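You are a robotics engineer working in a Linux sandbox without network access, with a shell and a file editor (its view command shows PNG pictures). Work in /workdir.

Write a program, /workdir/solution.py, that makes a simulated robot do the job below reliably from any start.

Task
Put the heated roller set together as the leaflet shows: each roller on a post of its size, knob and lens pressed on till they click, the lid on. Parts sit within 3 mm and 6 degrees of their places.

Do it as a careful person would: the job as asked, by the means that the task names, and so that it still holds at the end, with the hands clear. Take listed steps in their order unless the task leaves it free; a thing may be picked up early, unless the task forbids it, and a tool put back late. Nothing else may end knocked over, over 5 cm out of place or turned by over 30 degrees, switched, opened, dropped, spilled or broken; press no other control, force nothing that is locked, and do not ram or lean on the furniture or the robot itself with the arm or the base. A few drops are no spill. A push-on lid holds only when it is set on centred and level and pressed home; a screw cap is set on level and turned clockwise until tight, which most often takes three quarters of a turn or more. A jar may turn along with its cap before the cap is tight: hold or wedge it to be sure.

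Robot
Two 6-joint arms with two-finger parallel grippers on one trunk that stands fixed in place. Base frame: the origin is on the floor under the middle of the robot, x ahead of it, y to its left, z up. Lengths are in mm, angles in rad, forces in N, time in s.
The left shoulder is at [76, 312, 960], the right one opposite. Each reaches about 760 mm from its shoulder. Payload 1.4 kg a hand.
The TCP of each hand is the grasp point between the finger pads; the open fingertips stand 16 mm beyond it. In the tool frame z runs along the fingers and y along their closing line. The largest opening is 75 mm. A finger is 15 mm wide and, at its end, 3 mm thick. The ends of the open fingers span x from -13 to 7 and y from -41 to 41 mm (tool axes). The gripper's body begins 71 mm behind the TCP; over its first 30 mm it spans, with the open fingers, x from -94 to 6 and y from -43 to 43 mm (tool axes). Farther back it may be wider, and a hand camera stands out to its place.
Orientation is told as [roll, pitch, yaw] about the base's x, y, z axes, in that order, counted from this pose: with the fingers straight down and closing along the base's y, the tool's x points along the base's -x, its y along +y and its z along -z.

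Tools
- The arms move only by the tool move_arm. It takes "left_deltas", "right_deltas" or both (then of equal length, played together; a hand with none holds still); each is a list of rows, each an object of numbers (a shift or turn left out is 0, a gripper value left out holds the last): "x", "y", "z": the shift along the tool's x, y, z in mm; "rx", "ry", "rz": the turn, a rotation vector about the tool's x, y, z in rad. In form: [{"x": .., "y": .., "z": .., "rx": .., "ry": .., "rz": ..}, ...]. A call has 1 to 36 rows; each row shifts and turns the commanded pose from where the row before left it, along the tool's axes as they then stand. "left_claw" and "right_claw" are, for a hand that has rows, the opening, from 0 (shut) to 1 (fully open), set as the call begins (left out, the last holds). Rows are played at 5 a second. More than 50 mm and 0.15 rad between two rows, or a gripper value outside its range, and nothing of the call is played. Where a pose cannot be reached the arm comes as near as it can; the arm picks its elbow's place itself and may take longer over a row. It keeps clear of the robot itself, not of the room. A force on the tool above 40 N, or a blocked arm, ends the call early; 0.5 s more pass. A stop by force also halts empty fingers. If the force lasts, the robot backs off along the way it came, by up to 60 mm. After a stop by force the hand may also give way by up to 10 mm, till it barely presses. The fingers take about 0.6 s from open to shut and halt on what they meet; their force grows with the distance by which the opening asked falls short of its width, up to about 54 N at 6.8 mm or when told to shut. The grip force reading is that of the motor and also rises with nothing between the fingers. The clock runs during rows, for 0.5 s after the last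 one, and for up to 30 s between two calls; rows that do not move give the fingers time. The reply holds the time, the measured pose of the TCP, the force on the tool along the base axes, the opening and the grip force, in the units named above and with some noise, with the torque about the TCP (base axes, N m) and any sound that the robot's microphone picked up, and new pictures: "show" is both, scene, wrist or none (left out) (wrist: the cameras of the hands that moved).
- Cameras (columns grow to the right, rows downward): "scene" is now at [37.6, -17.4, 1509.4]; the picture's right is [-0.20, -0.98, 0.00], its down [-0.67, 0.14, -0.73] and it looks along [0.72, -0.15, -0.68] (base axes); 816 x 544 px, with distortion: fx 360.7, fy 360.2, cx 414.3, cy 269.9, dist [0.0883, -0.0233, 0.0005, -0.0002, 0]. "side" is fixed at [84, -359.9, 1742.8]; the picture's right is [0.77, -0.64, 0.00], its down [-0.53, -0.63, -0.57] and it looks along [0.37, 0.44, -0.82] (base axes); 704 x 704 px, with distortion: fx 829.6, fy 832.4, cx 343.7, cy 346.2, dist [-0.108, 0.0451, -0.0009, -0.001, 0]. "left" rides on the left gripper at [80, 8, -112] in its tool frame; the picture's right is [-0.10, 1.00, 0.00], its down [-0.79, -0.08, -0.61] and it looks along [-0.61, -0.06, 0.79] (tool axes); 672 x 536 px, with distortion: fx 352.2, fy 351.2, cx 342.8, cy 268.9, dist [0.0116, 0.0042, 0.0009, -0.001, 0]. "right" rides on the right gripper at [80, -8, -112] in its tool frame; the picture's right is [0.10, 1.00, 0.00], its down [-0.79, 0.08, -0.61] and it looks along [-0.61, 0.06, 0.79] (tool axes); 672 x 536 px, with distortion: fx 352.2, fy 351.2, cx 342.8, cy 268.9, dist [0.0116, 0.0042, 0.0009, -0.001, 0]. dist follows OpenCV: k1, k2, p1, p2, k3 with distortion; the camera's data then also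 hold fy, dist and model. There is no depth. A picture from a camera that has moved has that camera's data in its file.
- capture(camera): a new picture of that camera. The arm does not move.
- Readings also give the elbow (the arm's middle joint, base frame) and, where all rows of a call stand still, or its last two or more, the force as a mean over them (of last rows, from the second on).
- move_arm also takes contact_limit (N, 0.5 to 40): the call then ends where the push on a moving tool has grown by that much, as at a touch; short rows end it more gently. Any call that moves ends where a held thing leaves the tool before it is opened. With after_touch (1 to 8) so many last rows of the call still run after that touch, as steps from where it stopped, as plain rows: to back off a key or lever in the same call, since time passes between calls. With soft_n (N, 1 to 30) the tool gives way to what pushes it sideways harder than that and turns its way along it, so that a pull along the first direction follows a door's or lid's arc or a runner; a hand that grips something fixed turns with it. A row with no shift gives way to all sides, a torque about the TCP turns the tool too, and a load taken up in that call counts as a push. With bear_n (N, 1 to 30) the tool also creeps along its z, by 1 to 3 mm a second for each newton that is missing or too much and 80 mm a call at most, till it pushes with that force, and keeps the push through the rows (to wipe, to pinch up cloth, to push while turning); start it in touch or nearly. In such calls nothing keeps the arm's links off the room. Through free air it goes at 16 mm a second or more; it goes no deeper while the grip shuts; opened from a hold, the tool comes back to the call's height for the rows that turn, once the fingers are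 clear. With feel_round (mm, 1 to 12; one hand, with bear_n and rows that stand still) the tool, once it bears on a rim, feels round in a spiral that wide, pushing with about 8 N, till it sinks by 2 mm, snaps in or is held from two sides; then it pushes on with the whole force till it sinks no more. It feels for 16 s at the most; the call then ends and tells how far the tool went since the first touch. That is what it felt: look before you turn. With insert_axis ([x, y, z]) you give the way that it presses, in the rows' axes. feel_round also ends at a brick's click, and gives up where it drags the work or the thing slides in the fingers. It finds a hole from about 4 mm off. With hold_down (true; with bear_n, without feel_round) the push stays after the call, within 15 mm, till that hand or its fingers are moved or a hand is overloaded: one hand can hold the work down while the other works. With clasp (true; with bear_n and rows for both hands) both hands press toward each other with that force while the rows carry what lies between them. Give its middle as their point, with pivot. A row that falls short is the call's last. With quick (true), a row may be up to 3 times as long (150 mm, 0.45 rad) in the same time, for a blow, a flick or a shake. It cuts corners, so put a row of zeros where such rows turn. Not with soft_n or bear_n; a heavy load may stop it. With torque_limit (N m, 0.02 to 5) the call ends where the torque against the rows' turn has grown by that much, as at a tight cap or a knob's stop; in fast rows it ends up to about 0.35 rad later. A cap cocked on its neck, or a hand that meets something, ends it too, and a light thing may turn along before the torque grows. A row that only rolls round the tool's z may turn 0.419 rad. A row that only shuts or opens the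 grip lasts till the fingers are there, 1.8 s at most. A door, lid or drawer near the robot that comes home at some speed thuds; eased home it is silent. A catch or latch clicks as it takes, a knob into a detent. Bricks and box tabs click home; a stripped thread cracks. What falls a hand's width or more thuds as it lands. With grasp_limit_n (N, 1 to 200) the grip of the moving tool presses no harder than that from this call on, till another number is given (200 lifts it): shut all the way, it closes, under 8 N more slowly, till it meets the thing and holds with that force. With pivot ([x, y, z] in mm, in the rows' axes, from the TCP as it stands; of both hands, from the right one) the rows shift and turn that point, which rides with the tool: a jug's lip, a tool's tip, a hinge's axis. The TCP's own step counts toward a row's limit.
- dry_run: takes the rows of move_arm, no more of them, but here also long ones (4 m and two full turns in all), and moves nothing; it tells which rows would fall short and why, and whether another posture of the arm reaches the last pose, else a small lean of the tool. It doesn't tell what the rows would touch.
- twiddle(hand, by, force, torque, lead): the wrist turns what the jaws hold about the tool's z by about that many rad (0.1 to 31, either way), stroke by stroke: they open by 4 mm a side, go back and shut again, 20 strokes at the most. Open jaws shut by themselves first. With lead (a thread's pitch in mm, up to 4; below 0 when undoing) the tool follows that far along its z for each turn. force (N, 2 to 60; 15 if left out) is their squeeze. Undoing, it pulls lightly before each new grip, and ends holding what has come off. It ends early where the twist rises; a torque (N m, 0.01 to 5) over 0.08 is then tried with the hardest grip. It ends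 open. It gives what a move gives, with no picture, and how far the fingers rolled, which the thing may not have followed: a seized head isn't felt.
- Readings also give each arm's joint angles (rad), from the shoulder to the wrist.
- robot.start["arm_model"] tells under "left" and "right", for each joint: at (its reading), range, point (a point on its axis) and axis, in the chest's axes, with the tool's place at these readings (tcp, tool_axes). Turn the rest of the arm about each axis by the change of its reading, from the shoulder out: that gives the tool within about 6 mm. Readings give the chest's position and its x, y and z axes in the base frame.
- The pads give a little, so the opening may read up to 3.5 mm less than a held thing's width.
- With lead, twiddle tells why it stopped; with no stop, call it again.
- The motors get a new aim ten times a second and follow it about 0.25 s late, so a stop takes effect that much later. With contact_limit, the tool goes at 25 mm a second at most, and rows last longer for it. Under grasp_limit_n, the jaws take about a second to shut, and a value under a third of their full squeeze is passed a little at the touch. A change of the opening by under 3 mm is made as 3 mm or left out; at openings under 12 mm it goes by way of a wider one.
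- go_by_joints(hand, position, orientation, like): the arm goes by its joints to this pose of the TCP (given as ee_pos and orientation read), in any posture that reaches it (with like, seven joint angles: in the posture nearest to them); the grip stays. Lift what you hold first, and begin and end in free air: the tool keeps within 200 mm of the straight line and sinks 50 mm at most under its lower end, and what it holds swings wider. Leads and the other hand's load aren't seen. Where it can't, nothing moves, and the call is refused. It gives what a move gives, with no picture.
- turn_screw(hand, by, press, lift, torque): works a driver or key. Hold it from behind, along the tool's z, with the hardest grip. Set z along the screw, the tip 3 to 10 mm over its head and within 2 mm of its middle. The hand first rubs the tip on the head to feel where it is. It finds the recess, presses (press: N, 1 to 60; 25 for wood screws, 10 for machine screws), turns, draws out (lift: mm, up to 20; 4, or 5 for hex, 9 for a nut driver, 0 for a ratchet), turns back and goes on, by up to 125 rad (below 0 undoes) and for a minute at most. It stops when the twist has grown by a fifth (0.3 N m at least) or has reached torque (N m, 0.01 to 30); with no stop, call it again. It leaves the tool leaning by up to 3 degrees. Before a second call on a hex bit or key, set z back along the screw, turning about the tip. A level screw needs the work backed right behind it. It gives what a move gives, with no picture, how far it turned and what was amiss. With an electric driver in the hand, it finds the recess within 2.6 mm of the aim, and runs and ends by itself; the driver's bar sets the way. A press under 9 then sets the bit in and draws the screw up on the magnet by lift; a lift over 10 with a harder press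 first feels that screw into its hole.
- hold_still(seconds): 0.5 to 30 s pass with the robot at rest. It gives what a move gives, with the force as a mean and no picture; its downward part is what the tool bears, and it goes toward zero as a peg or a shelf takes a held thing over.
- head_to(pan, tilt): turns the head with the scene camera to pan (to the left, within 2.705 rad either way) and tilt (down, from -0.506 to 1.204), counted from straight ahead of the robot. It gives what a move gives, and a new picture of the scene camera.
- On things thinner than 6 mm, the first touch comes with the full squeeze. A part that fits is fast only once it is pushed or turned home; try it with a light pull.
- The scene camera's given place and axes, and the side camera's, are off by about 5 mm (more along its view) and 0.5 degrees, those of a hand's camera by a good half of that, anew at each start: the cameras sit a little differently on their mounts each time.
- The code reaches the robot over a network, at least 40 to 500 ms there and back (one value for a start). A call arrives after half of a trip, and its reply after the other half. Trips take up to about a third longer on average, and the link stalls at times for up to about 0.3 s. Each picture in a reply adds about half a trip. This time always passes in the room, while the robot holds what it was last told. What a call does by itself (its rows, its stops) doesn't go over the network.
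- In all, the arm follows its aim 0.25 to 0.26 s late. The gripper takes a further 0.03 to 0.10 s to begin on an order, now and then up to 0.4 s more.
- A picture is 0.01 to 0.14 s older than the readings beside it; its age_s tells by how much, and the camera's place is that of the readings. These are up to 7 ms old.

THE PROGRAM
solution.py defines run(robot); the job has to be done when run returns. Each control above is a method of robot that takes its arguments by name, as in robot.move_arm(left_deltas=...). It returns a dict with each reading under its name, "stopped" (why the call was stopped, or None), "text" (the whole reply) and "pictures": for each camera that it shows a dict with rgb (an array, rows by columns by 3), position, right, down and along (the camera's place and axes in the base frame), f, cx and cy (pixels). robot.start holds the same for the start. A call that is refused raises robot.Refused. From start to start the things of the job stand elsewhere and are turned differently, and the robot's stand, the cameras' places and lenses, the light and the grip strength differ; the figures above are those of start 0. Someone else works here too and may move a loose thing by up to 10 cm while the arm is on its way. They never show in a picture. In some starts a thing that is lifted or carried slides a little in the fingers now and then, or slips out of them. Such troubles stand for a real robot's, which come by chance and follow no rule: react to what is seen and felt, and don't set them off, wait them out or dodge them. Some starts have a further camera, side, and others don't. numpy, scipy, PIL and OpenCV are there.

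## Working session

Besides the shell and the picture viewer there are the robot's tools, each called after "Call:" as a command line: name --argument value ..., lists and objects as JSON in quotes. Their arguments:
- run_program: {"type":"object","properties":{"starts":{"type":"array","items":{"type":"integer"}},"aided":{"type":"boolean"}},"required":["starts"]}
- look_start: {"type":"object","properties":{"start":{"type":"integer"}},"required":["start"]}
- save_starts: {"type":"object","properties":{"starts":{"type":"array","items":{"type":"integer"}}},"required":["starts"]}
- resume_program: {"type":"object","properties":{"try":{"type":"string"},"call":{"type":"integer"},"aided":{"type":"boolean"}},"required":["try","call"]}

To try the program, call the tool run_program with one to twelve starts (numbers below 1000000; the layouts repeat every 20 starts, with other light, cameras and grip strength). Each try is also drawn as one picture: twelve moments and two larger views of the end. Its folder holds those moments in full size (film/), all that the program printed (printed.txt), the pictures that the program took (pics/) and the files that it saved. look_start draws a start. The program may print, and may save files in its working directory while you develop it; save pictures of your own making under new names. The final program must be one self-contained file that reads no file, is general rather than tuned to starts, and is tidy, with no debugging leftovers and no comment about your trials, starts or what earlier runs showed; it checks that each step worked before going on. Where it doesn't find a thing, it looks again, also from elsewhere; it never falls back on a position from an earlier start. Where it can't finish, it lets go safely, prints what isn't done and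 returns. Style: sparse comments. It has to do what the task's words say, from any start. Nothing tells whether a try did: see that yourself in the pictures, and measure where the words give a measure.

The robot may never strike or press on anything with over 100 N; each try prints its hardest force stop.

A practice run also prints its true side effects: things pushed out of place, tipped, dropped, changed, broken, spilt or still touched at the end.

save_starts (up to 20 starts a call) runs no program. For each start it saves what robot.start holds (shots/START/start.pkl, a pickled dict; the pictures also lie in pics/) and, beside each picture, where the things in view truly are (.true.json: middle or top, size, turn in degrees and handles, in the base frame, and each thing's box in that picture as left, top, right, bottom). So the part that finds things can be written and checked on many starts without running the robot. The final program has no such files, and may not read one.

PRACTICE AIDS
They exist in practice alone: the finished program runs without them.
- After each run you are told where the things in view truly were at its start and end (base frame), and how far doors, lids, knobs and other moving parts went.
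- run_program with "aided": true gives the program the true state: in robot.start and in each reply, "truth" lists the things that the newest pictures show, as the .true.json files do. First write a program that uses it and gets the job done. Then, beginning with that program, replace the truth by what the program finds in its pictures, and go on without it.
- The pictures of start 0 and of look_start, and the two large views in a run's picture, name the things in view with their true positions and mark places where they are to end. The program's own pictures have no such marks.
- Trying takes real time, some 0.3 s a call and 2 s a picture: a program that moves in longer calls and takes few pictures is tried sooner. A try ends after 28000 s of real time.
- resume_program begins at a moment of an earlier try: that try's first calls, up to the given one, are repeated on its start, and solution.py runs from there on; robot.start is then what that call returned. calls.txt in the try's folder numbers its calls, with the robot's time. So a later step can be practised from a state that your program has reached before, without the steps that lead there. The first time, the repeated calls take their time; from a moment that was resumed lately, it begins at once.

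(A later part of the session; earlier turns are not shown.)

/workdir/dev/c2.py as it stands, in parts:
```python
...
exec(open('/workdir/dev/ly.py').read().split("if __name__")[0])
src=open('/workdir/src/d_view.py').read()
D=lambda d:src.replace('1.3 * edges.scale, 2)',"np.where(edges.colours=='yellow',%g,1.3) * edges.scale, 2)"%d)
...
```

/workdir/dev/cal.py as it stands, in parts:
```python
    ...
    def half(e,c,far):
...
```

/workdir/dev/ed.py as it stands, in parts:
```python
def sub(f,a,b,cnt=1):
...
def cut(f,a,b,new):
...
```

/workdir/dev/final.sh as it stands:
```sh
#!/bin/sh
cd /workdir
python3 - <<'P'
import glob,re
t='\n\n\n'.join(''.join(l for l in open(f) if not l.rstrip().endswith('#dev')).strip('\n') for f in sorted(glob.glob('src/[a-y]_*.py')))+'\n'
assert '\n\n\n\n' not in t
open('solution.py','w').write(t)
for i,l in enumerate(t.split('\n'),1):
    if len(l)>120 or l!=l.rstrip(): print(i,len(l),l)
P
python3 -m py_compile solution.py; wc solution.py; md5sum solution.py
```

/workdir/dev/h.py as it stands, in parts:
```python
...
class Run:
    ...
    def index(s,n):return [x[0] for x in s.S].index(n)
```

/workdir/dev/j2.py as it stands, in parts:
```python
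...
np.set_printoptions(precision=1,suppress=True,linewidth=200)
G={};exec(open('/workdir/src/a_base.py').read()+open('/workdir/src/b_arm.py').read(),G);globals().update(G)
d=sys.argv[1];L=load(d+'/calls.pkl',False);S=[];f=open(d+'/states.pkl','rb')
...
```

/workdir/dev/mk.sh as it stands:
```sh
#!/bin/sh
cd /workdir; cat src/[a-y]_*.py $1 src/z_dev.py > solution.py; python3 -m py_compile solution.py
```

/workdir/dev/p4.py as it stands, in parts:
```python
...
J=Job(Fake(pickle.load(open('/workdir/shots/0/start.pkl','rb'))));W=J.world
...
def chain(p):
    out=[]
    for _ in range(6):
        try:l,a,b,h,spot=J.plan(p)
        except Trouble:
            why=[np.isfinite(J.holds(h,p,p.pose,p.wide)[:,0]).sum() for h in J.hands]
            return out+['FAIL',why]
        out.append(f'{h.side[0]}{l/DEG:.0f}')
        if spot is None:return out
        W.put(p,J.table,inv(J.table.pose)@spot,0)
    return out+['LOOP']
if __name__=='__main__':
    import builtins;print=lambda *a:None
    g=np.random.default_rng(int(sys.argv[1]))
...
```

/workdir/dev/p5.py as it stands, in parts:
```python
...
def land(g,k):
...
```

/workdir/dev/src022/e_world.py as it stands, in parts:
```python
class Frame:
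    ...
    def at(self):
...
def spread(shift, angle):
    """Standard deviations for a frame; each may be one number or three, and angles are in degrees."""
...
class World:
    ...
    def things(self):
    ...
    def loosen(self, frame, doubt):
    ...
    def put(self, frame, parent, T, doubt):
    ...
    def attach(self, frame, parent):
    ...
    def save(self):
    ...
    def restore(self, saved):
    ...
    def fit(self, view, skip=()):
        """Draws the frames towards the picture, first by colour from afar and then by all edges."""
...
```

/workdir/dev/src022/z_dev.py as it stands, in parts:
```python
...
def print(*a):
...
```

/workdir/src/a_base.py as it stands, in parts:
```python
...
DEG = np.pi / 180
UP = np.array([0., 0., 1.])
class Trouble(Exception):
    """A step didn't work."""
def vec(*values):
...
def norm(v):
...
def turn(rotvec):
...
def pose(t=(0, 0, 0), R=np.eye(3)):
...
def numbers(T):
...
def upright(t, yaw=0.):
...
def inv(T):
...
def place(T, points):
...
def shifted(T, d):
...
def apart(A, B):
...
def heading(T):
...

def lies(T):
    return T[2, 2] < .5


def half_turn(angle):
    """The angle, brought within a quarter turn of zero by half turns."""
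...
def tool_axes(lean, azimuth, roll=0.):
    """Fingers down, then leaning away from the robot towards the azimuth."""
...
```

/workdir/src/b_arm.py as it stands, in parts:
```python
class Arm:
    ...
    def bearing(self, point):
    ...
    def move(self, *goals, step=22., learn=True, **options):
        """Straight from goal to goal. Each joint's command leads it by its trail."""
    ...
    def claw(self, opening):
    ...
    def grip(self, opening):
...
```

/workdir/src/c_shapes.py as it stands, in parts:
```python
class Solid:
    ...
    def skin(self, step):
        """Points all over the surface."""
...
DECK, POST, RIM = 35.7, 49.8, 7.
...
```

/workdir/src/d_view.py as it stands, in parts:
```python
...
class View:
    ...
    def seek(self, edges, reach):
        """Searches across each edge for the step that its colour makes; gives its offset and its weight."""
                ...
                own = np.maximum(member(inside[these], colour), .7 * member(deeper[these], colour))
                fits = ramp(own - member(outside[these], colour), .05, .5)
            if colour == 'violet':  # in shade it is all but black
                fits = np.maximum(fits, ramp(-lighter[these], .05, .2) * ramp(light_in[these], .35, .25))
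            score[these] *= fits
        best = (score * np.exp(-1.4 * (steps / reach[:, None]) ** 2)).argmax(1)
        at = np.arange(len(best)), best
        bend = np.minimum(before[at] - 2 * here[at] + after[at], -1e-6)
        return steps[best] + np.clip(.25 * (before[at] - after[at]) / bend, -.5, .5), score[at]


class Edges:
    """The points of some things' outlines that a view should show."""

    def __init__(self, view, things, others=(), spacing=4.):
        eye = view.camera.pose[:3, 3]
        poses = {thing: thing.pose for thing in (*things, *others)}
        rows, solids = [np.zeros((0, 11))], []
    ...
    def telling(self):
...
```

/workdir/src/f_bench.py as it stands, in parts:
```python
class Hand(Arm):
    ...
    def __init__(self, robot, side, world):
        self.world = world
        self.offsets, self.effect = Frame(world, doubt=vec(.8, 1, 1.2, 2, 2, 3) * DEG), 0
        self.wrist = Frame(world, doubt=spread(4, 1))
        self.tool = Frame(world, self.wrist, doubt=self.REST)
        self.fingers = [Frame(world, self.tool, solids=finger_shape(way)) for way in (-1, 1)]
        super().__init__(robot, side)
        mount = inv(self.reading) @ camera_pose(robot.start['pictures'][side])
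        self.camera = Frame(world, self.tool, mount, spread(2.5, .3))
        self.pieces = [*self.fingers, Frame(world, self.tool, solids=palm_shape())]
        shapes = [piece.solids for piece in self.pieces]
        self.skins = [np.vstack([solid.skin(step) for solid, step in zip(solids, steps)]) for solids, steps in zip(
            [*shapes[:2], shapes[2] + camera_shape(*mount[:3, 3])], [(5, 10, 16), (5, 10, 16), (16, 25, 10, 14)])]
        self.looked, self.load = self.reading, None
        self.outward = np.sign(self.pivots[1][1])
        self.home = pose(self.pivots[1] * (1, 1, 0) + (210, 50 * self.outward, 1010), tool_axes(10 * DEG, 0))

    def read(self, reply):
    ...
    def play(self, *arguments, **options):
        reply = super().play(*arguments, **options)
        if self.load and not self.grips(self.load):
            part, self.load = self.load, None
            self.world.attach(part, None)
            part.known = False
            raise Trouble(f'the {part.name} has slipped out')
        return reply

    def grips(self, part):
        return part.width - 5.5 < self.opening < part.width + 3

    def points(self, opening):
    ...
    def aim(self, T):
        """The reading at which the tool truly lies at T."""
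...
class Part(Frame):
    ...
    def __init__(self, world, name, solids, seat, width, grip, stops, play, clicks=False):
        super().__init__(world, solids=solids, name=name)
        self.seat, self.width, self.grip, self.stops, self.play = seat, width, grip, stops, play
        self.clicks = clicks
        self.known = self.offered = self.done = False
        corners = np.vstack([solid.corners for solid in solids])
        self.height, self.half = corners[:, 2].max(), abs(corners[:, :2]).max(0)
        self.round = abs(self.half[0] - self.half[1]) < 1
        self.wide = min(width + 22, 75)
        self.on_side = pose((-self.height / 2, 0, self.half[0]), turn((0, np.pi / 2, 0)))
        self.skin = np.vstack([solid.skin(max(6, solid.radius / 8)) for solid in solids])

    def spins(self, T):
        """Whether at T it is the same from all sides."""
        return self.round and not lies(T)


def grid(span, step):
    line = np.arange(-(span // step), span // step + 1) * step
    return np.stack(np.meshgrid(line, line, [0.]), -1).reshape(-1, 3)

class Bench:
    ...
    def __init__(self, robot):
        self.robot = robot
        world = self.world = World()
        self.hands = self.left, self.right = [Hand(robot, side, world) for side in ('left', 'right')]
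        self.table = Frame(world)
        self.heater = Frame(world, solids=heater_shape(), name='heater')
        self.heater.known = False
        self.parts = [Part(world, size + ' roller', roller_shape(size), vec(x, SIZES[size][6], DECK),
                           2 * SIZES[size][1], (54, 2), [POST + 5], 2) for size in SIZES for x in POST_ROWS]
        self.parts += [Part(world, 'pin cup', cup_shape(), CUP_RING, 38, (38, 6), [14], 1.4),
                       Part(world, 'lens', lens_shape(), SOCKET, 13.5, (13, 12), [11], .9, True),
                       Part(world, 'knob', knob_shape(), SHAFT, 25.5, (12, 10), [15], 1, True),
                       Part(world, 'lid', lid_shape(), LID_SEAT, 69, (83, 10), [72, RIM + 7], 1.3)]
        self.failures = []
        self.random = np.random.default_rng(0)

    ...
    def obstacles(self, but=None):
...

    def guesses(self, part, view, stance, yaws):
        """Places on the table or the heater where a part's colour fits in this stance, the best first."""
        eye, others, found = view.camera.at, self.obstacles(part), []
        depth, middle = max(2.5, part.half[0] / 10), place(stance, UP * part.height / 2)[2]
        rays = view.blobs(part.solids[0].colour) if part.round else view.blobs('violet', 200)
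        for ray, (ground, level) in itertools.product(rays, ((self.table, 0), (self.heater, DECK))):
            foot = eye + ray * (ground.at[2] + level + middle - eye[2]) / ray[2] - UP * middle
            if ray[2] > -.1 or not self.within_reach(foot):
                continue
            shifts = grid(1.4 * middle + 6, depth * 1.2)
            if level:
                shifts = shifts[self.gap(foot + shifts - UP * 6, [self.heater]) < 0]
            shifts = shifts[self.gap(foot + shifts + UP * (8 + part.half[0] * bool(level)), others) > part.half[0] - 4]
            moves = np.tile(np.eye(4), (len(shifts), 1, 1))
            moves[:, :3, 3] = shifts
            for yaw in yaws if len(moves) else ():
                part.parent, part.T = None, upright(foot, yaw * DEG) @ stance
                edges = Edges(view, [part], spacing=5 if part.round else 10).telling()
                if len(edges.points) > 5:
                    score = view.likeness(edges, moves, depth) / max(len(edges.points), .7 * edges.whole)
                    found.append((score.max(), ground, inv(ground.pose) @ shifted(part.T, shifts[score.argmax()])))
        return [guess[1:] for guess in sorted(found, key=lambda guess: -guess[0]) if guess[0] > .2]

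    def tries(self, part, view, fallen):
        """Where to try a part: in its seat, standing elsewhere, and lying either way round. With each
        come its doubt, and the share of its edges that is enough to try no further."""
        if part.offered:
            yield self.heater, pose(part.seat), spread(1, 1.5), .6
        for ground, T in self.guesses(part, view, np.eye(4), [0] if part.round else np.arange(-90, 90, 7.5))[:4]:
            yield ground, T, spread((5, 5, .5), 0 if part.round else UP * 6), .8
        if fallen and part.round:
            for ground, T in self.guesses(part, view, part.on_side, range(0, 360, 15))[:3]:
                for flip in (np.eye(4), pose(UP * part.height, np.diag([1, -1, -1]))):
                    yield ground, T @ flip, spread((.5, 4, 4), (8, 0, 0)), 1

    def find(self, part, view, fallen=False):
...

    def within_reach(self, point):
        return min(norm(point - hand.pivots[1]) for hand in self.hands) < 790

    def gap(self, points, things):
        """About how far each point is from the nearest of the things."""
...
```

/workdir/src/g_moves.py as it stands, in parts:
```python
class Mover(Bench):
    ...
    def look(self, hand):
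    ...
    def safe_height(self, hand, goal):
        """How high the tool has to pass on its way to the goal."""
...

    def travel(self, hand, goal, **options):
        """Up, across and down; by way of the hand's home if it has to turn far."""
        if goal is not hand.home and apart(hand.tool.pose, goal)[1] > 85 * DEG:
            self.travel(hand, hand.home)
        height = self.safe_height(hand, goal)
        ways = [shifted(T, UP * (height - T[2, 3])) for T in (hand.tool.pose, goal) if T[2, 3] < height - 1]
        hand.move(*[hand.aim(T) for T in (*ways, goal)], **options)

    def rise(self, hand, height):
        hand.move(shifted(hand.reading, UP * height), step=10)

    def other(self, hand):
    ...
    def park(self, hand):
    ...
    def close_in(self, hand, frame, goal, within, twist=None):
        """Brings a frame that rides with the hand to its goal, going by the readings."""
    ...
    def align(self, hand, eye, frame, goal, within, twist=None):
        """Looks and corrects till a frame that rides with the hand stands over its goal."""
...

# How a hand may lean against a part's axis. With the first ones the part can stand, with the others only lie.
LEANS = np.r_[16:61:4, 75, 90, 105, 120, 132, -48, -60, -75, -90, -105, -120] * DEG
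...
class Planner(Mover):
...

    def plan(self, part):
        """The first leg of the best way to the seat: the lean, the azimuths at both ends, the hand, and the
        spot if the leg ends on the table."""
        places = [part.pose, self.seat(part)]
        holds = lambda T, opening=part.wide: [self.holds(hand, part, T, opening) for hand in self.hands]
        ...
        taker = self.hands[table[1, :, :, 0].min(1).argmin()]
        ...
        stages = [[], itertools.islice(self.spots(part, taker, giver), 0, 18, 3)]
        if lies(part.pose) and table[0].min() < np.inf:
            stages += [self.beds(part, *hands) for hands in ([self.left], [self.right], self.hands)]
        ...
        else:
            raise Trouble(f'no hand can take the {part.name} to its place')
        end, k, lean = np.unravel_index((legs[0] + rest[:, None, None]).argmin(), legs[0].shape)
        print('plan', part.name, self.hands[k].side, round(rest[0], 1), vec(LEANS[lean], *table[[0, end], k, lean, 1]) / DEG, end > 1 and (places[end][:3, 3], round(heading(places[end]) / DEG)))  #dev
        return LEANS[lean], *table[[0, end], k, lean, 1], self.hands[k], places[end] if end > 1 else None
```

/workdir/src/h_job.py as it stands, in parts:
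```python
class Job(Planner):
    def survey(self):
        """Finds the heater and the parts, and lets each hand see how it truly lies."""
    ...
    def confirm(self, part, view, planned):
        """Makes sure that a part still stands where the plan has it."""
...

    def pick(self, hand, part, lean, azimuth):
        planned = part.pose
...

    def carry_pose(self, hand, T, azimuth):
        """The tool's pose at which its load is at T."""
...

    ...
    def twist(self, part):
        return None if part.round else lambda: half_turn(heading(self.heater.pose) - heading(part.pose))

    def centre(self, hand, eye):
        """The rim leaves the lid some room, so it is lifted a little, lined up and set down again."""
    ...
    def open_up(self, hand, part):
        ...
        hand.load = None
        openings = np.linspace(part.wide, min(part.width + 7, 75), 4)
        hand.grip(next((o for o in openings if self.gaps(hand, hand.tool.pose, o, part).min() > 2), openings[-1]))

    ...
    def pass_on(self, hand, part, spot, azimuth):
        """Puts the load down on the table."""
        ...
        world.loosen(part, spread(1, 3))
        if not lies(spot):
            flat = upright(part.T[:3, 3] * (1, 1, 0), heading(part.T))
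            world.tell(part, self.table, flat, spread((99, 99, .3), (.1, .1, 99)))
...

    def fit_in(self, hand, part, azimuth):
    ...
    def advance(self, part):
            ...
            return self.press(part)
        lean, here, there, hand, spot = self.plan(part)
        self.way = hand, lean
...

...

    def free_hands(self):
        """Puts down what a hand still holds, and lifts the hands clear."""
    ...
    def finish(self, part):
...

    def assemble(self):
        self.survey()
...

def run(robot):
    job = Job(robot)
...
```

```bash
cd /workdir; cp -r src dev/src_v1; cat > /tmp/e.py <<'E'
exec(open('dev/ed.py').read())
sub('a_base.py','''def lies(T):
    return T[2, 2] < .5
''','''def stance(T):
    """By how many quarter turns a part at T has fallen over."""
    return int(T[2, 2] < .5) + int(T[2, 2] < -.5)


def lies(T):
    return stance(T) == 1
''')
f='f_bench.py'
sub(f,"self.looked, self.load = self.reading, None","self.looked, self.load, self.span = self.reading, None, 0")
sub(f,"if self.load and not self.grips(self.load):","if self.load and not self.grips():")
sub(f,'''    def grips(self, part):
        return part.width - 5.5 < self.opening < part.width + 3
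''','''    def grips(self):
        return self.span - 5.5 < self.opening < self.span + 3
''')
sub(f,'''        self.skin = np.vstack([solid.skin(max(6''','''        self.flip = pose(UP * self.height, np.diag([1, -1, -1]))
        self.skin = np.vstack([solid.skin(max(6''')
sub(f,'''        return self.round and not lies(T)
''','''        return self.round and not lies(T)

    def doubt(self, T):
        """How it may be off if it rests about at T."""
        return spread((.5, 4, 4), (8, 0, 0)) if lies(T) else spread((5, 5, .5), 0 if self.round else UP * 6)
''')
sub(f,"yield ground, T, spread((5, 5, .5), 0 if part.round else UP * 6), .8","yield ground, T, part.doubt(T), .8")
sub(f,'''                for flip in (np.eye(4), pose(UP * part.height, np.diag([1, -1, -1]))):
                    yield ground, T @ flip, spread((.5, 4, 4), (8, 0, 0)), 1
''','''                for way in (T, T @ part.flip):
                    yield ground, way, part.doubt(T), 1
''')
sub(f,"def guesses(self, part, view, stance, yaws):","def guesses(self, part, view, posture, yaws):")
sub(f,"colour fits in this stance","colour fits in this posture")
sub(f,"place(stance, UP * part.height / 2)[2]","place(posture, UP * part.height / 2)[2]")
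sub(f,"upright(foot, yaw * DEG) @ stance","upright(foot, yaw * DEG) @ posture")
sub(f,'''    def within_reach(''','''    def mistaken(self, part, view):
        """How a small part has landed shows only from near by. Sets it right if another posture fits clearly better."""
        world, saved = self.world, self.world.save()
        others = [thing for thing in world.things() if thing is not part]
        foot = place(part.T, UP * part.height / 2) * (1, 1, 0) + UP * DECK * (part.parent is self.heater)
        postures = [np.eye(4), part.flip, *(pose(R=turn(UP * k * np.pi / 9)) @ part.on_side for k in range(18))]
        fits = []
        for T in [part.T] + [shifted(posture, foot) for posture in postures]:
            world.put(part, part.parent, T, part.doubt(T))
            world.fit(view, others)
            fits.append((view.closeness(Edges(view, [part], others, 2).telling()), world.save()))
            world.restore(saved)
        score, state = max(fits, key=lambda fit: fit[0])
        print('    postures', round(fits[0][0]), round(fits[1][0]), round(fits[2][0]), round(score))  #dev
        if score > fits[0][0] + 9:
            world.restore(state)
        return score > fits[0][0] + 9

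    def within_reach(''')
sub('d_view.py','''        return steps[best] + np.clip(.25 * (before[at] - after[at]) / bend, -.5, .5), score[at]
''','''        return steps[best] + np.clip(.25 * (before[at] - after[at]) / bend, -.5, .5), score[at]

    def closeness(self, edges):
        """Counts the edges that lie just on the picture's, and a little against it those that don't."""
        if not len(edges.points):
            return 0
        offset, score = self.seek(edges, np.full(len(edges.points), 2.5))
        return ((score > .1) * np.exp(-(offset / np.maximum(.7, .35 * edges.scale)) ** 2) - .25).sum()
''')
f='g_moves.py'
cut(f,'    def travel(','    def rise(','''    def halfway(self, hand, goal):
        """A plain posture on the way to the goal; with a load, one over the table."""
        point = min(hand.tool.at, goal[:3, 3], key=lambda point: norm(point - hand.pivots[1]))
        ways = (pose((*point[:2], self.table.at[2] + 160), tool_axes(lean * DEG, hand.bearing(point)))
                for lean in (10, 25, 40) if hand.load)
        return next((T for T in ways if hand.bend(hand.aim(T)) > .8), hand.home)

    def travel(self, hand, goal, **options):
        """Up, across and down; in two legs if the hand has to turn far."""
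        far = goal is not hand.home and apart(hand.tool.pose, goal)[1] > 85 * DEG
        for end in ([self.halfway(hand, goal)] if far else []) + [goal]:
            height = self.safe_height(hand, end)
            ways = [shifted(T, UP * (height - T[2, 3])) for T in (hand.tool.pose, end) if T[2, 3] < height - 1]
            hand.move(*[hand.aim(T) for T in (*ways, end)], **options)

''')
cut(f,'# How a hand may lean','    def plan(','''# How a hand may lean against a part's axis. With the first ones the part can stand, with the others it has fallen.
LEANS = np.r_[16:61:4, 75, 90, 105, 120, 132, -48, -60, -75, -90, -105, -120, -130] * DEG
STANDING = abs(LEANS - 38 * DEG) < 25 * DEG
HANDLING = 2.5  # what it costs to take a part up once more


class Planner(Mover):
    """Chooses the hand for a part and how it leans. A part keeps its lean in the hand from start to end."""

    def tilt(self, T, lean):
        return lean - np.sign(lean) * np.pi / 2 * stance(T)

    def around(self, part, T, height, R):
        """The tool's pose with the axes R and the pads round the part at T, so far up its axis."""
        depth = max(part.grip[1], (19 - part.half[0]) * lies(T))
        return pose(place(T, UP * height) - R[:, 2] * depth, R)

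    def hold(self, part, T, lean, azimuth):
        R = tool_axes(self.tilt(T, lean), azimuth if part.spins(T) else azimuth + half_turn(heading(T) - azimuth))
        return self.around(part, T, part.grip[0] if lean in LEANS[STANDING] else part.height / 2, R)

    def asides(self, part, T, lean, straight):
        """How far aside from the straight way a hand may come to the part at T."""
        if lies(T):
            return [2 * half_turn((heading(T) + np.pi * (lean < 0) - straight) / 2)] * int(abs(lean) > 45 * DEG)
        if abs(self.tilt(T, lean) - 38 * DEG) > 25 * DEG:
            return []
        if part.round:
            return vec(0, 10, -10, 20, -20, 30, -30, 45, -45, 60, -60) * DEG
        return [half_turn(heading(T) - straight)]

    def cost(self, hand, part, T, goal, opening):
        """What speaks against a hold: a stretched arm, and things close to the hand or in its camera's way."""
        bend = min(hand.bend(hand.aim(shifted(goal, UP * z))) for z in (0, max(part.stops[0], 50)))
        gaps = self.gaps(hand, goal, opening, part) if bend else np.zeros(1)
        if gaps.min() <= 0:
            return np.inf
        hidden = self.hidden(hand, shifted(goal, UP * part.stops[0]), part, T[:3, 3])
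        return 3 * max(.95 - bend, 0) + .04 * (np.maximum(8 - gaps, 0) ** 2).sum() + .1 * hidden

    def holds(self, hand, part, T, opening):
        """For each lean: what the best hold on the part at T costs, and its azimuth."""
        straight = hand.bearing(T[:3, 3])
        table = np.full((len(LEANS), 2), np.inf)
        for row, lean in zip(table, LEANS):
            for aside in self.asides(part, T, lean, straight):
                goal = self.hold(part, T, lean, straight + aside)
                if abs(aside) >= row[0] or aside == 0 and not hand.bend(hand.aim(goal)):
                    break
                cost = abs(aside) + self.cost(hand, part, T, goal, opening)
                if cost < row[0]:
                    row[:] = cost, straight + aside
        table[:, 0] += 2 * (self.tilt(T, LEANS) - 24 * DEG) ** 2
        if not part.round:  # fingers that lie too flat get no firm hold on the lid's handle
            table[LEANS > 54 * DEG, 0] += 3 * HANDLING
        for failed, lean in self.failures:
            table[:, 0] += .6 * (failed is hand) * (abs(LEANS - lean) < 6 * DEG)
        return table

    def tight_hold(self, part):
        """The best hold by its sides or its ends on a part that lies in a tight place, with the fingers hardly
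        wider than it: the hand, its pose in the part's axes, and the width between the pads."""
        T, ways = part.pose, []
        for hand, quarter, tilt, share in itertools.product(self.hands, range(4), range(-30, 46, 15), (.5, .25, .75)):
            if lies(T) and (share == .5 or part.height > 30 and quarter % 2 == 0):
                span = part.height if quarter % 2 else part.width
                goal = self.around(part, T, share * part.height, tool_axes(tilt * DEG, heading(T) + quarter * 90 * DEG))
                cost = self.cost(hand, part, T, goal, span + 9) + abs(share - .5) + abs(tilt - 20) / 60
                ways.append((cost + self.random.uniform(0, .2 * len(self.failures)), hand, inv(T) @ goal, span))
        cost, *way = min(ways, key=lambda way: way[0], default=[np.inf])
        if cost == np.inf:
            raise Trouble(f'no hand can take the {part.name} to its place')
        return way

    def spots(self, part, *hands, nearer=0, room=35):
        """Free places on the table, among those where things have stood or so much nearer; the handiest first."""
        hull = ConvexHull(np.vstack([self.footprints, self.footprints - (nearer, 0)]))
        points = grid(400, 15) + (*self.footprints.mean(0), self.table.at[2])
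        points = points[(points[:, :2] @ hull.equations[:, :2].T + hull.equations[:, 2]).max(1) < -12 - nearer / 4]
        foot = part.skin[part.skin[:, 2] < 3] + UP * 10
        for point in sorted(points, key=lambda point: sum(norm(point - hand.pivots[1]) ** 2 for hand in hands)):
            T = upright(point, np.mean([hand.bearing(point) for hand in (hands[0], *hands)]))
            if self.gap(place(T, foot), self.obstacles(part)).min() > (room if part.round else 15):
                yield T

    def beds(self, part, *hands):
        """Places to lay a fallen part on: crosswise before one hand, which can then raise it, or in line for both."""
        for spot in itertools.islice(self.spots(part, *hands, nearer=55), 0, 12 * part.round, 5):
            for aside in (0, 180) if hands[1:] else (-105, -90, 90, 105):
                yield spot @ pose(R=turn(UP * aside * DEG)) @ part.on_side

''')
sub(f,'''        spot if the leg ends on the table."""''','''        spot if the leg ends on the table. None if there is no way."""''')
sub(f,"if lies(part.pose) and table[0].min() < np.inf:","if stance(part.pose) and table[0].min() < np.inf:")
sub(f,'''        else:
            raise Trouble(f'no hand can take the {part.name} to its place')
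        end,''','''        else:
            return None
        end,''')
f='h_job.py'
cut(f,'    def pick(','    def carry_pose(','''    def pick(self, hand, part, hold, span, opening):
        """Takes a part where it is span wide; hold gives the tool's pose from the part's. Leaves it if it lies
        otherwise than planned."""
        planned = part.pose
        goal = lambda z=0: shifted(hold(part.pose), UP * z)
        twist = None if part.spins(planned) else lambda: half_turn(heading(goal()) - heading(hand.tool.pose))
        over = place(planned, part.skin)[:, 2].max() + 24 - goal()[2, 3]
        self.park(self.other(hand))
        self.travel(hand, goal(over + 22), **hand.claw(opening))
        view = self.look(hand)
        if part.clicks and self.failures and self.mistaken(part, view):
            return
        self.confirm(part, view, planned)
        if self.gaps(hand, goal(), opening, part).min() < -2:
            raise Trouble(f'something is in the way of the {part.name}')
        hand.move(hand.aim(goal(over)), step=10)
        self.confirm(part, self.look(hand), planned)
        self.align(hand, hand, hand.tool, lambda: goal(over)[:3, 3], min((opening - span) / 2.5 + .1, 6), twist)
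        hand.move(hand.aim(goal()), step=8)
        self.close_in(hand, hand.tool, lambda: goal()[:3, 3], min(.8 + part.height / 40, 2), twist)
        print('    grasp miss', hand.tool.at - goal()[:3, 3])  #dev
        if norm(hand.tool.at - goal()[:3, 3]) > 7:
            raise Trouble(f'the fingers do not get round the {part.name}')
        hand.grip(0)
        hand.span, self.taken = span, (part.pose, heading(hand.tool.pose))
        print('    opening', hand.opening)  #dev
        if not hand.grips():
            hand.grip(opening)
            raise Trouble(f'the {part.name} is not in the grip')
        self.world.loosen(part, spread((1.2, 1.2, .3), 1))
        self.look(hand)
        self.world.attach(part, hand.tool)
        self.world.loosen(part, spread(.3, .5))
        hand.load = part

''')
sub(f,"openings = np.linspace(part.wide, min(part.width + 7, 75), 4)","openings = np.minimum(hand.span + vec(22, 17, 12, 7), 75)")
sub(f,'''        if not lies(spot):
            flat''','''        if not stance(spot):
            flat''')
cut(f,'        lean, here, there, hand, spot = self.plan(part)','    def free_hands(','''        leg = self.plan(part)
        if leg is None:
            return self.rescue(part)
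        lean, here, there, hand, spot = leg
        self.way = hand, lean
        if stance(part.pose) == 2:  # its axes are turned to suit the way it will be laid down
            spin = pose(R=turn(UP * (heading(part.pose) - here - np.pi)))
            self.world.put(part, part.parent, part.T @ spin, part.doubt(part.T))
        self.pick(hand, part, lambda T: self.hold(part, T, lean, here), part.width, part.wide)
        if hand.load and spot is None:
            self.fit_in(hand, part, there)
        elif hand.load:
            self.pass_on(hand, part, spot, there)

    def rescue(self, part):
        hand, G, span = self.tight_hold(part)
        print('plan rescue', hand.side, span, numbers(part.pose @ G))  #dev
        self.pick(hand, part, lambda T: T @ G, span, span + 9)
        if hand.load:
            self.put_aside(hand)

    def put_aside(self, hand):
        """Puts the load on a free place, standing if the grip allows; else back where it was taken."""
        part = hand.load
        for places, room in ((self.spots(part, hand), 9), (self.spots(part, hand, room=12), 3),
                             (self.beds(part, hand), 3), (self.beds(part, hand, hand), 3)):
            for T in places:
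                goal = self.carry_pose(hand, T, heading(T))
                gaps = self.gaps(hand, goal, min(hand.span + 12, 75))
                if gaps[0] > -2 and gaps[1:].min() > room and hand.bend(hand.aim(goal)):
                    return self.pass_on(hand, part, T, heading(T))
        self.pass_on(hand, part, *self.taken)

''')
cut(f,'    def assemble(','def run(','''    def crowding(self, part):
        others = [thing for thing in self.obstacles(part) if thing.parent is self.table]
        return sum(1 / norm(part.at - thing.at) for thing in others) if part.known else np.inf

    def assemble(self):
        """Of two rollers of a size, the one with more room round it goes first."""
        self.survey()
        for name, seat in [(part.name, part.seat) for part in self.parts]:
            part = min((part for part in self.parts if part.name == name and not part.done), key=self.crowding)
            part.seat = seat
            self.finish(part)


''')
E
python3 /tmp/e.py; dev/final.sh; grep -n "table[0].min()" src/g_moves.py
```

```text
 1628  9960 80210 solution.py
a1cf81829efa52196e92a465fd549f35  solution.py
```

```bash
cd /workdir; cat > /tmp/e.py <<'E'
exec(open('dev/ed.py').read())
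f='f_bench.py'
sub(f,'''        world, saved = self.world, self.world.save()
        others = [thing for thing in world.things() if thing is not part]
        foot''','''        world, saved, seen = self.world, self.world.save(), self.world.seen
        others = [thing for thing in world.things() if thing is not part]
        foot''')
sub(f,'''        if score > fits[0][0] + 9:
            world.restore(state)
        return score > fits[0][0] + 9
''','''        better = score > max(fits[0][0] + 9, 0)
        world.restore(state if better else saved)
        world.seen = seen
        return better
''')
sub(f,"        self.failures = []\n","        self.failures, self.way, self.taken = [], (None, 0), None\n")
E
python3 /tmp/e.py; dev/mk.sh; cat > dev/p7.py <<'E'
"""whole chains incl. rescue: p7.py seed seconds kinds [ud]"""
exec(open('p4.py').read().rsplit("if __name__",1)[0])
src=open('p5.py').read();exec(src[src.index('import builtins'):src.rindex("if __name__")])
def chain(p):
    out=[]
    for _ in range(7):
        leg=J.plan(p)
        if leg is None:
            try:h,G,span=J.tight_hold(p)
            except Trouble:return out+['FAIL']
            J.taken=p.pose,0;h.span=span;W.put(p,h.tool,inv(G),0);h.load=p;got=[]
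            J.pass_on=lambda h,p,T,az:got.append(J.carry_pose(h,T,az)@p.T if T is not J.taken[0] else None)
            J.put_aside(h);h.load=None
            if got[0] is None:return out+['NOBED']
            W.put(p,J.table,inv(J.table.pose)@got[0],0);out.append(f'resc{h.side[0]}{span:.0f}>{stance(p.pose)}');continue
        l,a,b,h,spot=leg
        out.append(f'{h.side[0]}{l/DEG:.0f}')
        if spot is None:return out
        W.put(p,J.table,inv(J.table.pose)@spot,0);out[-1]+='@%d,%d'%tuple(p.at[:2])
    return out+['LOOP']
g=np.random.default_rng(int(sys.argv[1]));ks=eval(sys.argv[3]);t0=time.time();N=0
while time.time()-t0<int(sys.argv[2]):
    k=int(g.choice(ks));p,c,yaw=land(g,k)
    if sys.argv[4:]==['ud']:W.put(p,J.table,pose(c)@p.flip,0)
    N+=1
    if sys.argv[4:]==['tight'] and any(np.isfinite(J.holds(h,p,p.pose,p.wide)[:,0]).any() for h in J.hands):continue
    t=time.time();builtins.print(k,c[:2].round(),round((yaw+180)%360-180),chain(p),round(time.time()-t),flush=True)
builtins.print(N)
E
cd dev; (python3 p7.py 1 200 "[8]" ud > /tmp/a.txt 2>&1 &); python3 p7.py 2 200 "[0,1,2,3,4,5,6,7,8]" tight > /tmp/b.txt 2>&1; sleep 20; cat /tmp/a.txt /tmp/b.txt
```

```text
plan knob left 15.9 [-130.   -43.2  -84.3] (array([465.2, 239. , 760.7]), 96)
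plan knob left 7.9 [ 60.   95.7 -23.1] False
8 [ 539. -123.] 18 ['l-130@465,238', 'l60'] 63
plan knob left 15.9 [-130.   -41.   -84.3] (array([465.2, 239. , 760.7]), 96)
plan knob left 7.9 [ 60.   95.7 -23.1] False
8 [544. -94.] -71 ['l-130@465,238', 'l60'] 62
plan knob left 15.9 [-130.   -40.5  -84.3] (array([465.2, 239. , 760.7]), 96)
plan knob left 7.9 [ 60.   95.7 -23.1] False
8 [ 571. -111.] 90 ['l-130@465,238', 'l60'] 62
plan lens right 11.9 [ 52.  107.6  36.4] (array([509.3,   7.9, 748. ]), -11)
plan lens left 4.4 [ 20.  -35.1  -8.8] False
7 [ 550. -163.] -4 ['rescr19>1', 'r52@509,7', 'l20'] 48
plan small roller left 7.4 [ 60.  -99.3   2. ] False
5 [578.  17.] -56 ['rescl25>1', 'l60'] 27
7 [ 595. -180.] -64 ['FAIL'] 22
plan knob right 7.9 [ 60.  107.6  39.6] False
8 [ 575. -130.] 48 ['rescr18>1', 'r60'] 51
49
```

```bash
cd /workdir; sed -i 's/^DROP = .*/DROP = (7, 8)/' dev/drop.py; dev/mk.sh dev/drop.py
```

```text
(no output)
```

Call:
run_program --starts '[0,1,6,3]' --aided true

```text
start 0: the program ran to its end; ended at 1065 s after 404 calls; force stops 0; side effects: none; picture: runs/030_start0/film.png
truly, at the start (base frame, mm): large roller middle [503.0, 257.0, 779.0], turned 180.0 degrees; large roller middle [503.0, 187.0, 779.0], turned 180.0 degrees; medium roller middle [503.0, 119.0, 779.0], turned 180.0 degrees; medium roller middle [503.0, 55.0, 779.0], turned 180.0 degrees; small roller middle [503.0, -45.0, 779.0], turned 180.0 degrees; small roller middle [503.0, -103.0, 779.0], turned 180.0 degrees; pin cup middle [503.0, -197.0, 774.0], turned 180.0 degrees; roller lid middle [661.0, -110.0, 793.0], turned -90.0 degrees; heat knob middle [553.0, -140.0, 757.0], turned 180.0 degrees; lamp lens middle [563.0, -200.0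, 758.0], turned 180.0 degrees; hair towel middle [576.0, 576.0, 763.0], its own corners [[556.0, 567.0, 745.0], [682.0, 479.0, 748.0], [667.0, 660.0, 745.0], [465.0, 712.0, 745.0]], 33% lying open
truly, at the end (base frame, mm): large roller middle [684.0, 227.0, 815.0], turned 180.0 degrees; large roller middle [625.0, 227.0, 815.0], turned -177.0 degrees; medium roller middle [685.0, 178.0, 815.0], turned -158.0 degrees; medium roller middle [625.0, 178.0, 815.0], turned -153.0 degrees; small roller middle [685.0, 134.0, 815.0], turned -147.0 degrees; small roller middle [624.0, 134.0, 815.0], turned -145.0 degrees; pin cup middle [654.0, 90.0, 810.0], turned -106.0 degrees; roller lid middle [655.0, 160.0, 829.0], turned -90.0 degrees; heat knob middle [574.0, 100.0, 793.0], turned -78.0 degrees; lamp lens middle [574.0, 235.0, 794.0], turned -23.0 degrees
Trying again: the large roller is not where it was.
DROP lens 38 106 25
Trying again: the lens has slipped out.
Trying again: the right arm was held up.
DROP knob 62 117 18
Trying again: the knob has slipped out.
The roller set is put together.
calls 404 clock 1064.8 real 1243 cpu 238

start 1: the program ran to its end; ended at 1515 s after 736 calls; force stops 0; side effects: none; picture: runs/030_start1/film.png
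truly, at the start (base frame, mm): large roller middle [503.0, 257.0, 779.0], turned 180.0 degrees; large roller middle [503.0, 187.0, 779.0], turned 180.0 degrees; medium roller middle [503.0, 119.0, 779.0], turned 180.0 degrees; medium roller middle [503.0, 55.0, 779.0], turned 180.0 degrees; small roller middle [503.0, -45.0, 779.0], turned 180.0 degrees; small roller middle [503.0, -103.0, 779.0], turned 180.0 degrees; pin cup middle [503.0, -197.0, 774.0], turned 180.0 degrees; roller lid middle [661.0, -110.0, 793.0], turned -90.0 degrees; heat knob middle [553.0, -140.0, 757.0], turned 180.0 degrees; lamp lens middle [563.0, -200.0, 758.0], turned 180.0 degrees; green work board middle [575.0, 25.0, 744.0], turned -90.0 degrees; roller heater middle [638.0, 160.0, 791.0], turned -90.0 degrees
truly, at the end (base frame, mm): large roller middle [681.0, 228.0, 815.0], turned -164.0 degrees; large roller middle [622.0, 226.0, 815.0], turned -173.0 degrees; medium roller middle [683.0, 178.0, 815.0], turned -158.0 degrees; medium roller middle [623.0, 177.0, 815.0], turned -152.0 degrees; small roller middle [684.0, 133.0, 815.0], turned -146.0 degrees; small roller middle [623.0, 132.0, 815.0], turned -144.0 degrees; pin cup middle [653.0, 90.0, 810.0], turned -120.0 degrees; roller lid middle [653.0, 158.0, 829.0], turned -89.0 degrees; heat knob middle [572.0, 98.0, 793.0], turned -79.0 degrees; lamp lens middle [571.0, 233.0, 794.0], turned 49.0 degrees
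Trying again: the large roller is not where it was.
DROP lens 67 36 20
Trying again: the lens has slipped out.
DROP knob 53 99 16
Trying again: the knob has slipped out.
Trying again: the left hand could not be lined up.
Trying again: the left hand could not be lined up.
The roller set is put together.
calls 736 clock 1514.9 real 1890 cpu 362

start 6: the program ran to its end; ended at 1011 s after 364 calls; force stops 0; side effects: none; picture: runs/030_start6/film.png
truly, at the start (base frame, mm): large roller middle [503.0, 257.0, 779.0], turned 180.0 degrees; large roller middle [503.0, 187.0, 779.0], turned 180.0 degrees; medium roller middle [503.0, 119.0, 779.0], turned 180.0 degrees; medium roller middle [503.0, 55.0, 779.0], turned 180.0 degrees; small roller middle [503.0, -45.0, 779.0], turned 180.0 degrees; small roller middle [503.0, -103.0, 779.0], turned 180.0 degrees; pin cup middle [503.0, -197.0, 774.0], turned 180.0 degrees; roller lid middle [661.0, -110.0, 793.0], turned -90.0 degrees; heat knob middle [553.0, -140.0, 757.0], turned 180.0 degrees; lamp lens middle [563.0, -200.0, 758.0], turned 180.0 degrees; hair towel middle [576.0, 576.0, 763.0], its own corners [[556.0, 567.0, 745.0], [682.0, 479.0, 748.0], [667.0, 660.0, 745.0], [465.0, 712.0, 745.0]], 33% lying open
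truly, at the end (base frame, mm): large roller middle [684.0, 228.0, 815.0], turned 179.0 degrees; large roller middle [625.0, 228.0, 815.0], turned -173.0 degrees; medium roller middle [685.0, 178.0, 815.0], turned -159.0 degrees; medium roller middle [625.0, 178.0, 815.0], turned -153.0 degrees; small roller middle [685.0, 135.0, 815.0], turned -147.0 degrees; small roller middle [625.0, 134.0, 815.0], turned -145.0 degrees; pin cup middle [655.0, 91.0, 810.0], turned -160.0 degrees; roller lid middle [655.0, 161.0, 829.0], turned -90.0 degrees; heat knob middle [574.0, 100.0, 793.0], turned -33.0 degrees; lamp lens middle [574.0, 235.0, 794.0], turned 26.0 degrees; hair towel middle [576.0, 576.0, 763.0], its own corners [[556.0, 567.0, 745.0], [682.0, 479.0, 748.0], [667.0, 660.0, 745.0], [465.0, 712.0, 745.0]], 33% lying open
DROP lens 66 327 14
Trying again: the lens has slipped out.
Trying again: the lens is not where it was.
DROP knob 60 101 10
Trying again: the knob has slipped out.
The roller set is put together.
calls 364 clock 1010.9 real 1191 cpu 247

start 3: the program ran to its end; ended at 949 s after 396 calls; force stops 0; side effects: none; picture: runs/030_start3/film.png
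truly, at the start (base frame, mm): large roller middle [503.0, 257.0, 779.0], turned 180.0 degrees; large roller middle [503.0, 187.0, 779.0], turned 180.0 degrees; medium roller middle [503.0, 119.0, 779.0], turned 180.0 degrees; medium roller middle [503.0, 55.0, 779.0], turned 180.0 degrees; small roller middle [503.0, -45.0, 779.0], turned 180.0 degrees; small roller middle [503.0, -103.0, 779.0], turned 180.0 degrees; pin cup middle [503.0, -197.0, 774.0], turned 180.0 degrees; roller lid middle [661.0, -110.0, 793.0], turned -90.0 degrees; heat knob middle [553.0, -140.0, 757.0], turned 180.0 degrees; lamp lens middle [563.0, -200.0, 758.0], turned 180.0 degrees; hair towel middle [576.0, 576.0, 763.0], its own corners [[556.0, 567.0, 745.0], [682.0, 479.0, 748.0], [667.0, 660.0, 745.0], [465.0, 712.0, 745.0]], 33% lying open
truly, at the end (base frame, mm): large roller middle [684.0, 227.0, 815.0], turned 179.0 degrees; large roller middle [624.0, 227.0, 815.0], turned -174.0 degrees; medium roller middle [685.0, 178.0, 815.0], turned -159.0 degrees; medium roller middle [625.0, 178.0, 815.0], turned -153.0 degrees; small roller middle [685.0, 133.0, 815.0], turned -147.0 degrees; small roller middle [624.0, 133.0, 815.0], turned -144.0 degrees; pin cup middle [654.0, 90.0, 810.0], turned -107.0 degrees; roller lid middle [654.0, 159.0, 829.0], turned -90.0 degrees; heat knob middle [573.0, 100.0, 793.0], turned -158.0 degrees; lamp lens middle [574.0, 235.0, 794.0], turned -121.0 degrees; hair towel middle [576.0, 576.0, 763.0], its own corners [[556.0, 567.0, 745.0], [682.0, 479.0, 748.0], [667.0, 660.0, 745.0], [465.0, 712.0, 745.0]], 33% lying open
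DROP lens 62 270 25
Trying again: the lens has slipped out.
DROP knob 41 1 27
Trying again: the knob has slipped out.
The roller set is put together.
calls 396 clock 948.8 real 1165 cpu 253
```

```bash
cd /workdir; head -14 runs/030_start0/log.txt | cut -c1-190; echo ...; awk '/^DROP lens/,/^plan press/' runs/030_start0/log.txt | grep -v "try " | cut -c1-170 | head -50; echo; grep -E "^plan|^Try|^DROP|landed|postures|STOPPED" runs/030_start0/log.txt | tail -14 | cut -c1-170
```

```text
     took turn_camera 147 571
    look #6 r [-9.2  4.3 -3.3 -2.8 -3.3  0.9] [ 0.5 -0.7  0.2] hea:85/0.5 lar:44/0.8 lar:47/0.9 med:48/0.9 med:46/0.9 sma:49/0.9 sma:49/0.9 pin:45/1.0 len:13/1.0 lid:157/0.9
found [('lar', [505.0, 261.0, 749.0]), ('lar', [507.0, 191.0, 749.0]), ('med', [510.0, 59.0, 749.0]), ('med', [509.0, 123.0, 749.0]), ('sma', [513.0, -41.0, 749.0]), ('sma', [514.0, -100.0, 
plan large roller left 3.2 [48.  -6.7 -7. ] False
    look #9 l [-5.9  4.7 -0.6  0.1 -1.3  0.8] [ 0.3  0.8 -0.4] hea:45/0.9 lar:92/1.0 lar:104/1.0 med:32/1.0 lid:51/1.0
    look #11 l [-6.6  4.6 -0.5  0.1 -1.4  0.9] [-0.1  0.7 -0.4] lar:87/1.0 lar:75/1.0 med:35/0.9 lid:51/1.0
    align [2.2 1.  3.3] None
    grasp miss [0.3 0.5 0.3]
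    opening 35.7
    look #14 l [-6.8  4.7 -0.2  0.1 -1.4  0.9] [-0.1  0.8 -0.2] lar:83/1.0 lar:80/1.0 med:37/1.0 lid:38/0.8
    look #16 l [-5.4  6.7  0.9  0.4 -1.3  1.1] [0.6 1.2 0.7] hea:28/0.9 lar:83/1.0 | err [-1.3  0.7  0. ] tilt 0/0.4
    look #19 l [-5.7  6.6  1.3  0.5 -1.3  1.1] [0.4 1.2 1. ] hea:52/0.9 lar:83/1.0 | err [-1.5  0.1 -0.6] tilt 0/0.2
    align [-0.6  0.1 -1.5] None
    dipped [ 0.8 -0.4 -5. ]
...
DROP lens 38 106 25
  landed [([553.0, -204.0, 755.0], 90, 100.0)]
Trying again: the lens has slipped out.
   #176 STOPPED stopped in row 9 (right hand): the arm was blocked; the commanded pose is now the measured one
Trying again: the right arm was held up.
    look #178 r [-10.    4.1  -5.2  -1.3  -3.5   1.6] [-0.8 -0.1 -1.1] lar:2/0.5 lar:1/1.0 med:14/0.9 med:6/0.8 sma:3/0.0 sma:27/0.7 pin:10/1.0 kno:33/1.0 lid:191/0.8
    look #180 r [-10.6  -1.2  -4.   -0.1  -3.8   0.9] [-1.2 -0.2 -0.2] len:24/0.5 kno:32/1.0 lid:125/0.8
plan lens right 7.1 [24.  13.  33.6] (array([518.6, -17.5, 748.4]), -13)
    look #182 r [-10.6   3.5  -2.7  -1.7  -3.7   1.4] [ 0.4 -0.9  0.7] med:1/1.0 sma:2/1.0 pin:21/0.8 len:39/0.9 kno:51/0.9 lid:93/0.5
    postures 23 22 9 27
    look #184 r [-11.3   3.8  -2.8  -2.   -3.5   1.5] [-0.  -0.6  0.7] sma:2/1.0 pin:13/0.7 len:43/0.6 kno:55/0.9 lid:96/0.6
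    align [5.6 1.9 6.4] None
    grasp miss [-1.2 -0.4 -0.4]
    opening 11.8
    look #189 r [-11.3   3.4  -2.5  -2.1  -3.4   1.6] [ 0.2 -0.9  0.7] sma:3/1.0 pin:13/0.9 len:18/0.6 kno:58/1.0 lid:81/0.9
    look #191 r [-9.6  5.8 -3.5 -1.2 -3.5  1.9] [ 1.6  0.7 -0.2] len:18/0.5 kno:28/0.6 lid:97/0.8 | err [-2.4  0.4  5.5] tilt 90/1.2
    down [-0.1 -3.2  2.5] [-0.3  0.7] [-0.5 -0.2  3.2]
    look #197 r [-9.   6.7 -1.4 -1.2 -3.5  1.2] [2.  1.5 1.5] hea:5/1.0 pin:2/0.5 len:39/0.6 kno:39/0.6 lid:93/0.6
plan lens left 4.6 [ 28.  -36.7  -7.9] False
     notice lens [0. 0. 0.]
    look #200 l [-0.6 12.3 -0.3 -0.1 -1.5  0.7] [0.3 1.4 0.6] pin:18/0.9 len:39/0.1 kno:24/1.0 lid:71/0.5
    postures -3 -3 1 37
plan lens left 12.3 [  52.  -146.6   -7.9] (array([503.6, 252.5, 748.1]), -8)
    look #204 l [ 5.6 -1.8  8.3  0.8 -1.8  0.9] [-1.1 -1.2  3. ] len:23/1.0 kno:45/0.9 lid:78/0.7
    postures 27 1 0 27
    look #206 l [ 5.5 -1.9  8.6  1.  -1.8  1. ] [-1.1 -1.2  2.9] len:36/0.9 kno:49/1.0 lid:70/0.7
    align [0.7 2.6 0.7] -0.3
    grasp miss [ 0.7 -0.8  1.1]
    opening 12.5
    look #213 l [ 6.9 -1.8  7.8  1.3 -1.8  1.2] [ 0.1 -0.9  2.1] len:22/0.9 kno:40/0.9 lid:60/0.8
    look #216 l [-3.5  6.9 -1.2  0.6 -1.8  1.5] [-2.4 -0.7 -0.5] hea:6/0.8 lar:4/1.0 med:7/1.0 sma:10/1.0 sma:30/1.0 pin:18/1.0 len:22/0.7 lid:69/0.8 | err [ 1.5  1.3 -1.
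    down [-2.1  1.7 -0.9] [-0.2 -0.1] [ 1.6 -0.1  3.4]
    look #222 l [-3.   7.8 -1.   0.5 -1.6  1.4] [-1.8  0.2 -0.2] hea:29/1.0 lar:22/1.0 lar:49/0.7 med:11/0.5 med:10/1.0 sma:12/1.0 sma:18/1.0 pin:18/1.0 len:40/0.9 lid:70
plan lens left 4.4 [20.  -7.5 -7.9] False
    look #224 l [-3.9  9.  -1.2  0.8 -1.9  1. ] [-2.2  1.4 -0.1] hea:30/0.9 lar:31/1.0 len:37/0.9 lid:44/1.0
    postures 38 41 33 41
    look #226 l [-4.1  8.7 -1.2  0.9 -1.9  0.9] [-2.4  0.9 -0.2] hea:32/0.6 lar:21/1.0 len:41/1.0 lid:31/1.0
    align [3.3 3.1 1.5] None
    grasp miss [ 1.1 -0.7  1.5]
    opening 12.5
    look #229 l [-4.3  9.8 -1.7  0.8 -1.8  1. ] [-2.6  2.  -0.6] hea:5/0.6 len:23/0.9 lid:35/1.0
    look #231 l [-3.  10.1 -1.5  0.6 -1.7  0.7] [-1.5  0.9 -0.5] hea:39/1.0 lar:1/0.0 lar:19/1.0 med:44/0.9 sma:13/0.8 sma:65/1.0 pin:17/1.0 len:23/0.6 lid:41/0.9 | err [
    look #234 l [-2.9 10.2 -1.6  0.5 -1.6  0.6] [-1.5  0.9 -0.7] hea:30/1.0 med:34/1.0 sma:6/0.8 sma:46/1.0 pin:16/0.9 len:23/0.7 lid:32/1.0 | err [ 1.7 -0.2 -0.5] tilt 1
    align [-1.3 -0.2 -0.9] None
    look #240 l [-2.2  9.6 -0.9  0.6 -1.5  0.7] [-0.8  0.4 -0. ] hea:29/1.0 med:32/1.0 sma:6/0.8 sma:48/1.0 pin:15/0.9 len:23/0.7 lid:33/0.9 | err [ 1.1 -0.7 -0.2] tilt 1
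    align [-0.9 -0.6 -1.6] None
    look #242 l [-2.3  9.6 -0.9  0.7 -1.5  0.6] [-0.8  0.3 -0.1] hea:31/1.0 med:34/1.0 sma:6/0.8 sma:48/1.0 pin:15/0.9 len:23/0.7 lid:32/0.9 | err [ 0.9 -0.3 -0.8] tilt 1
    align [-0.  -0.2 -1.2] None
    dipped [ 3.2 -0.8 -5.6]
    down [ 0.7  1.  -0.2] [ 0.  -0.4] [-1.3  0.7  4.5]

plan press left 20.0 -7.896431923879692
plan knob left 4.7 [ 52.  -42.6 -22.2] False
DROP knob 62 117 18
  landed [([510.0, -152.0, 757.0], 180, 24.0)]
Trying again: the knob has slipped out.
plan knob left 4.2 [ 44.  -46.  -22.1] False
    postures 43 39 85 85
plan knob left 15.9 [-130.   -46.   -83.8] (array([459.6, 243.6, 761.4]), 96)
    postures 99 43 98 99
plan knob left 7.9 [ 60.   95.9 -22.1] False
    postures 47 -7 0 47
plan press left 28.0 -21.976169794151133
plan lid right 8.6 [ 52.    1.5 -17.6] (array([548.6, -77.5, 749.5]), -18)
plan lid left 3.9 [ 48.  -17.2   0.3] False
```

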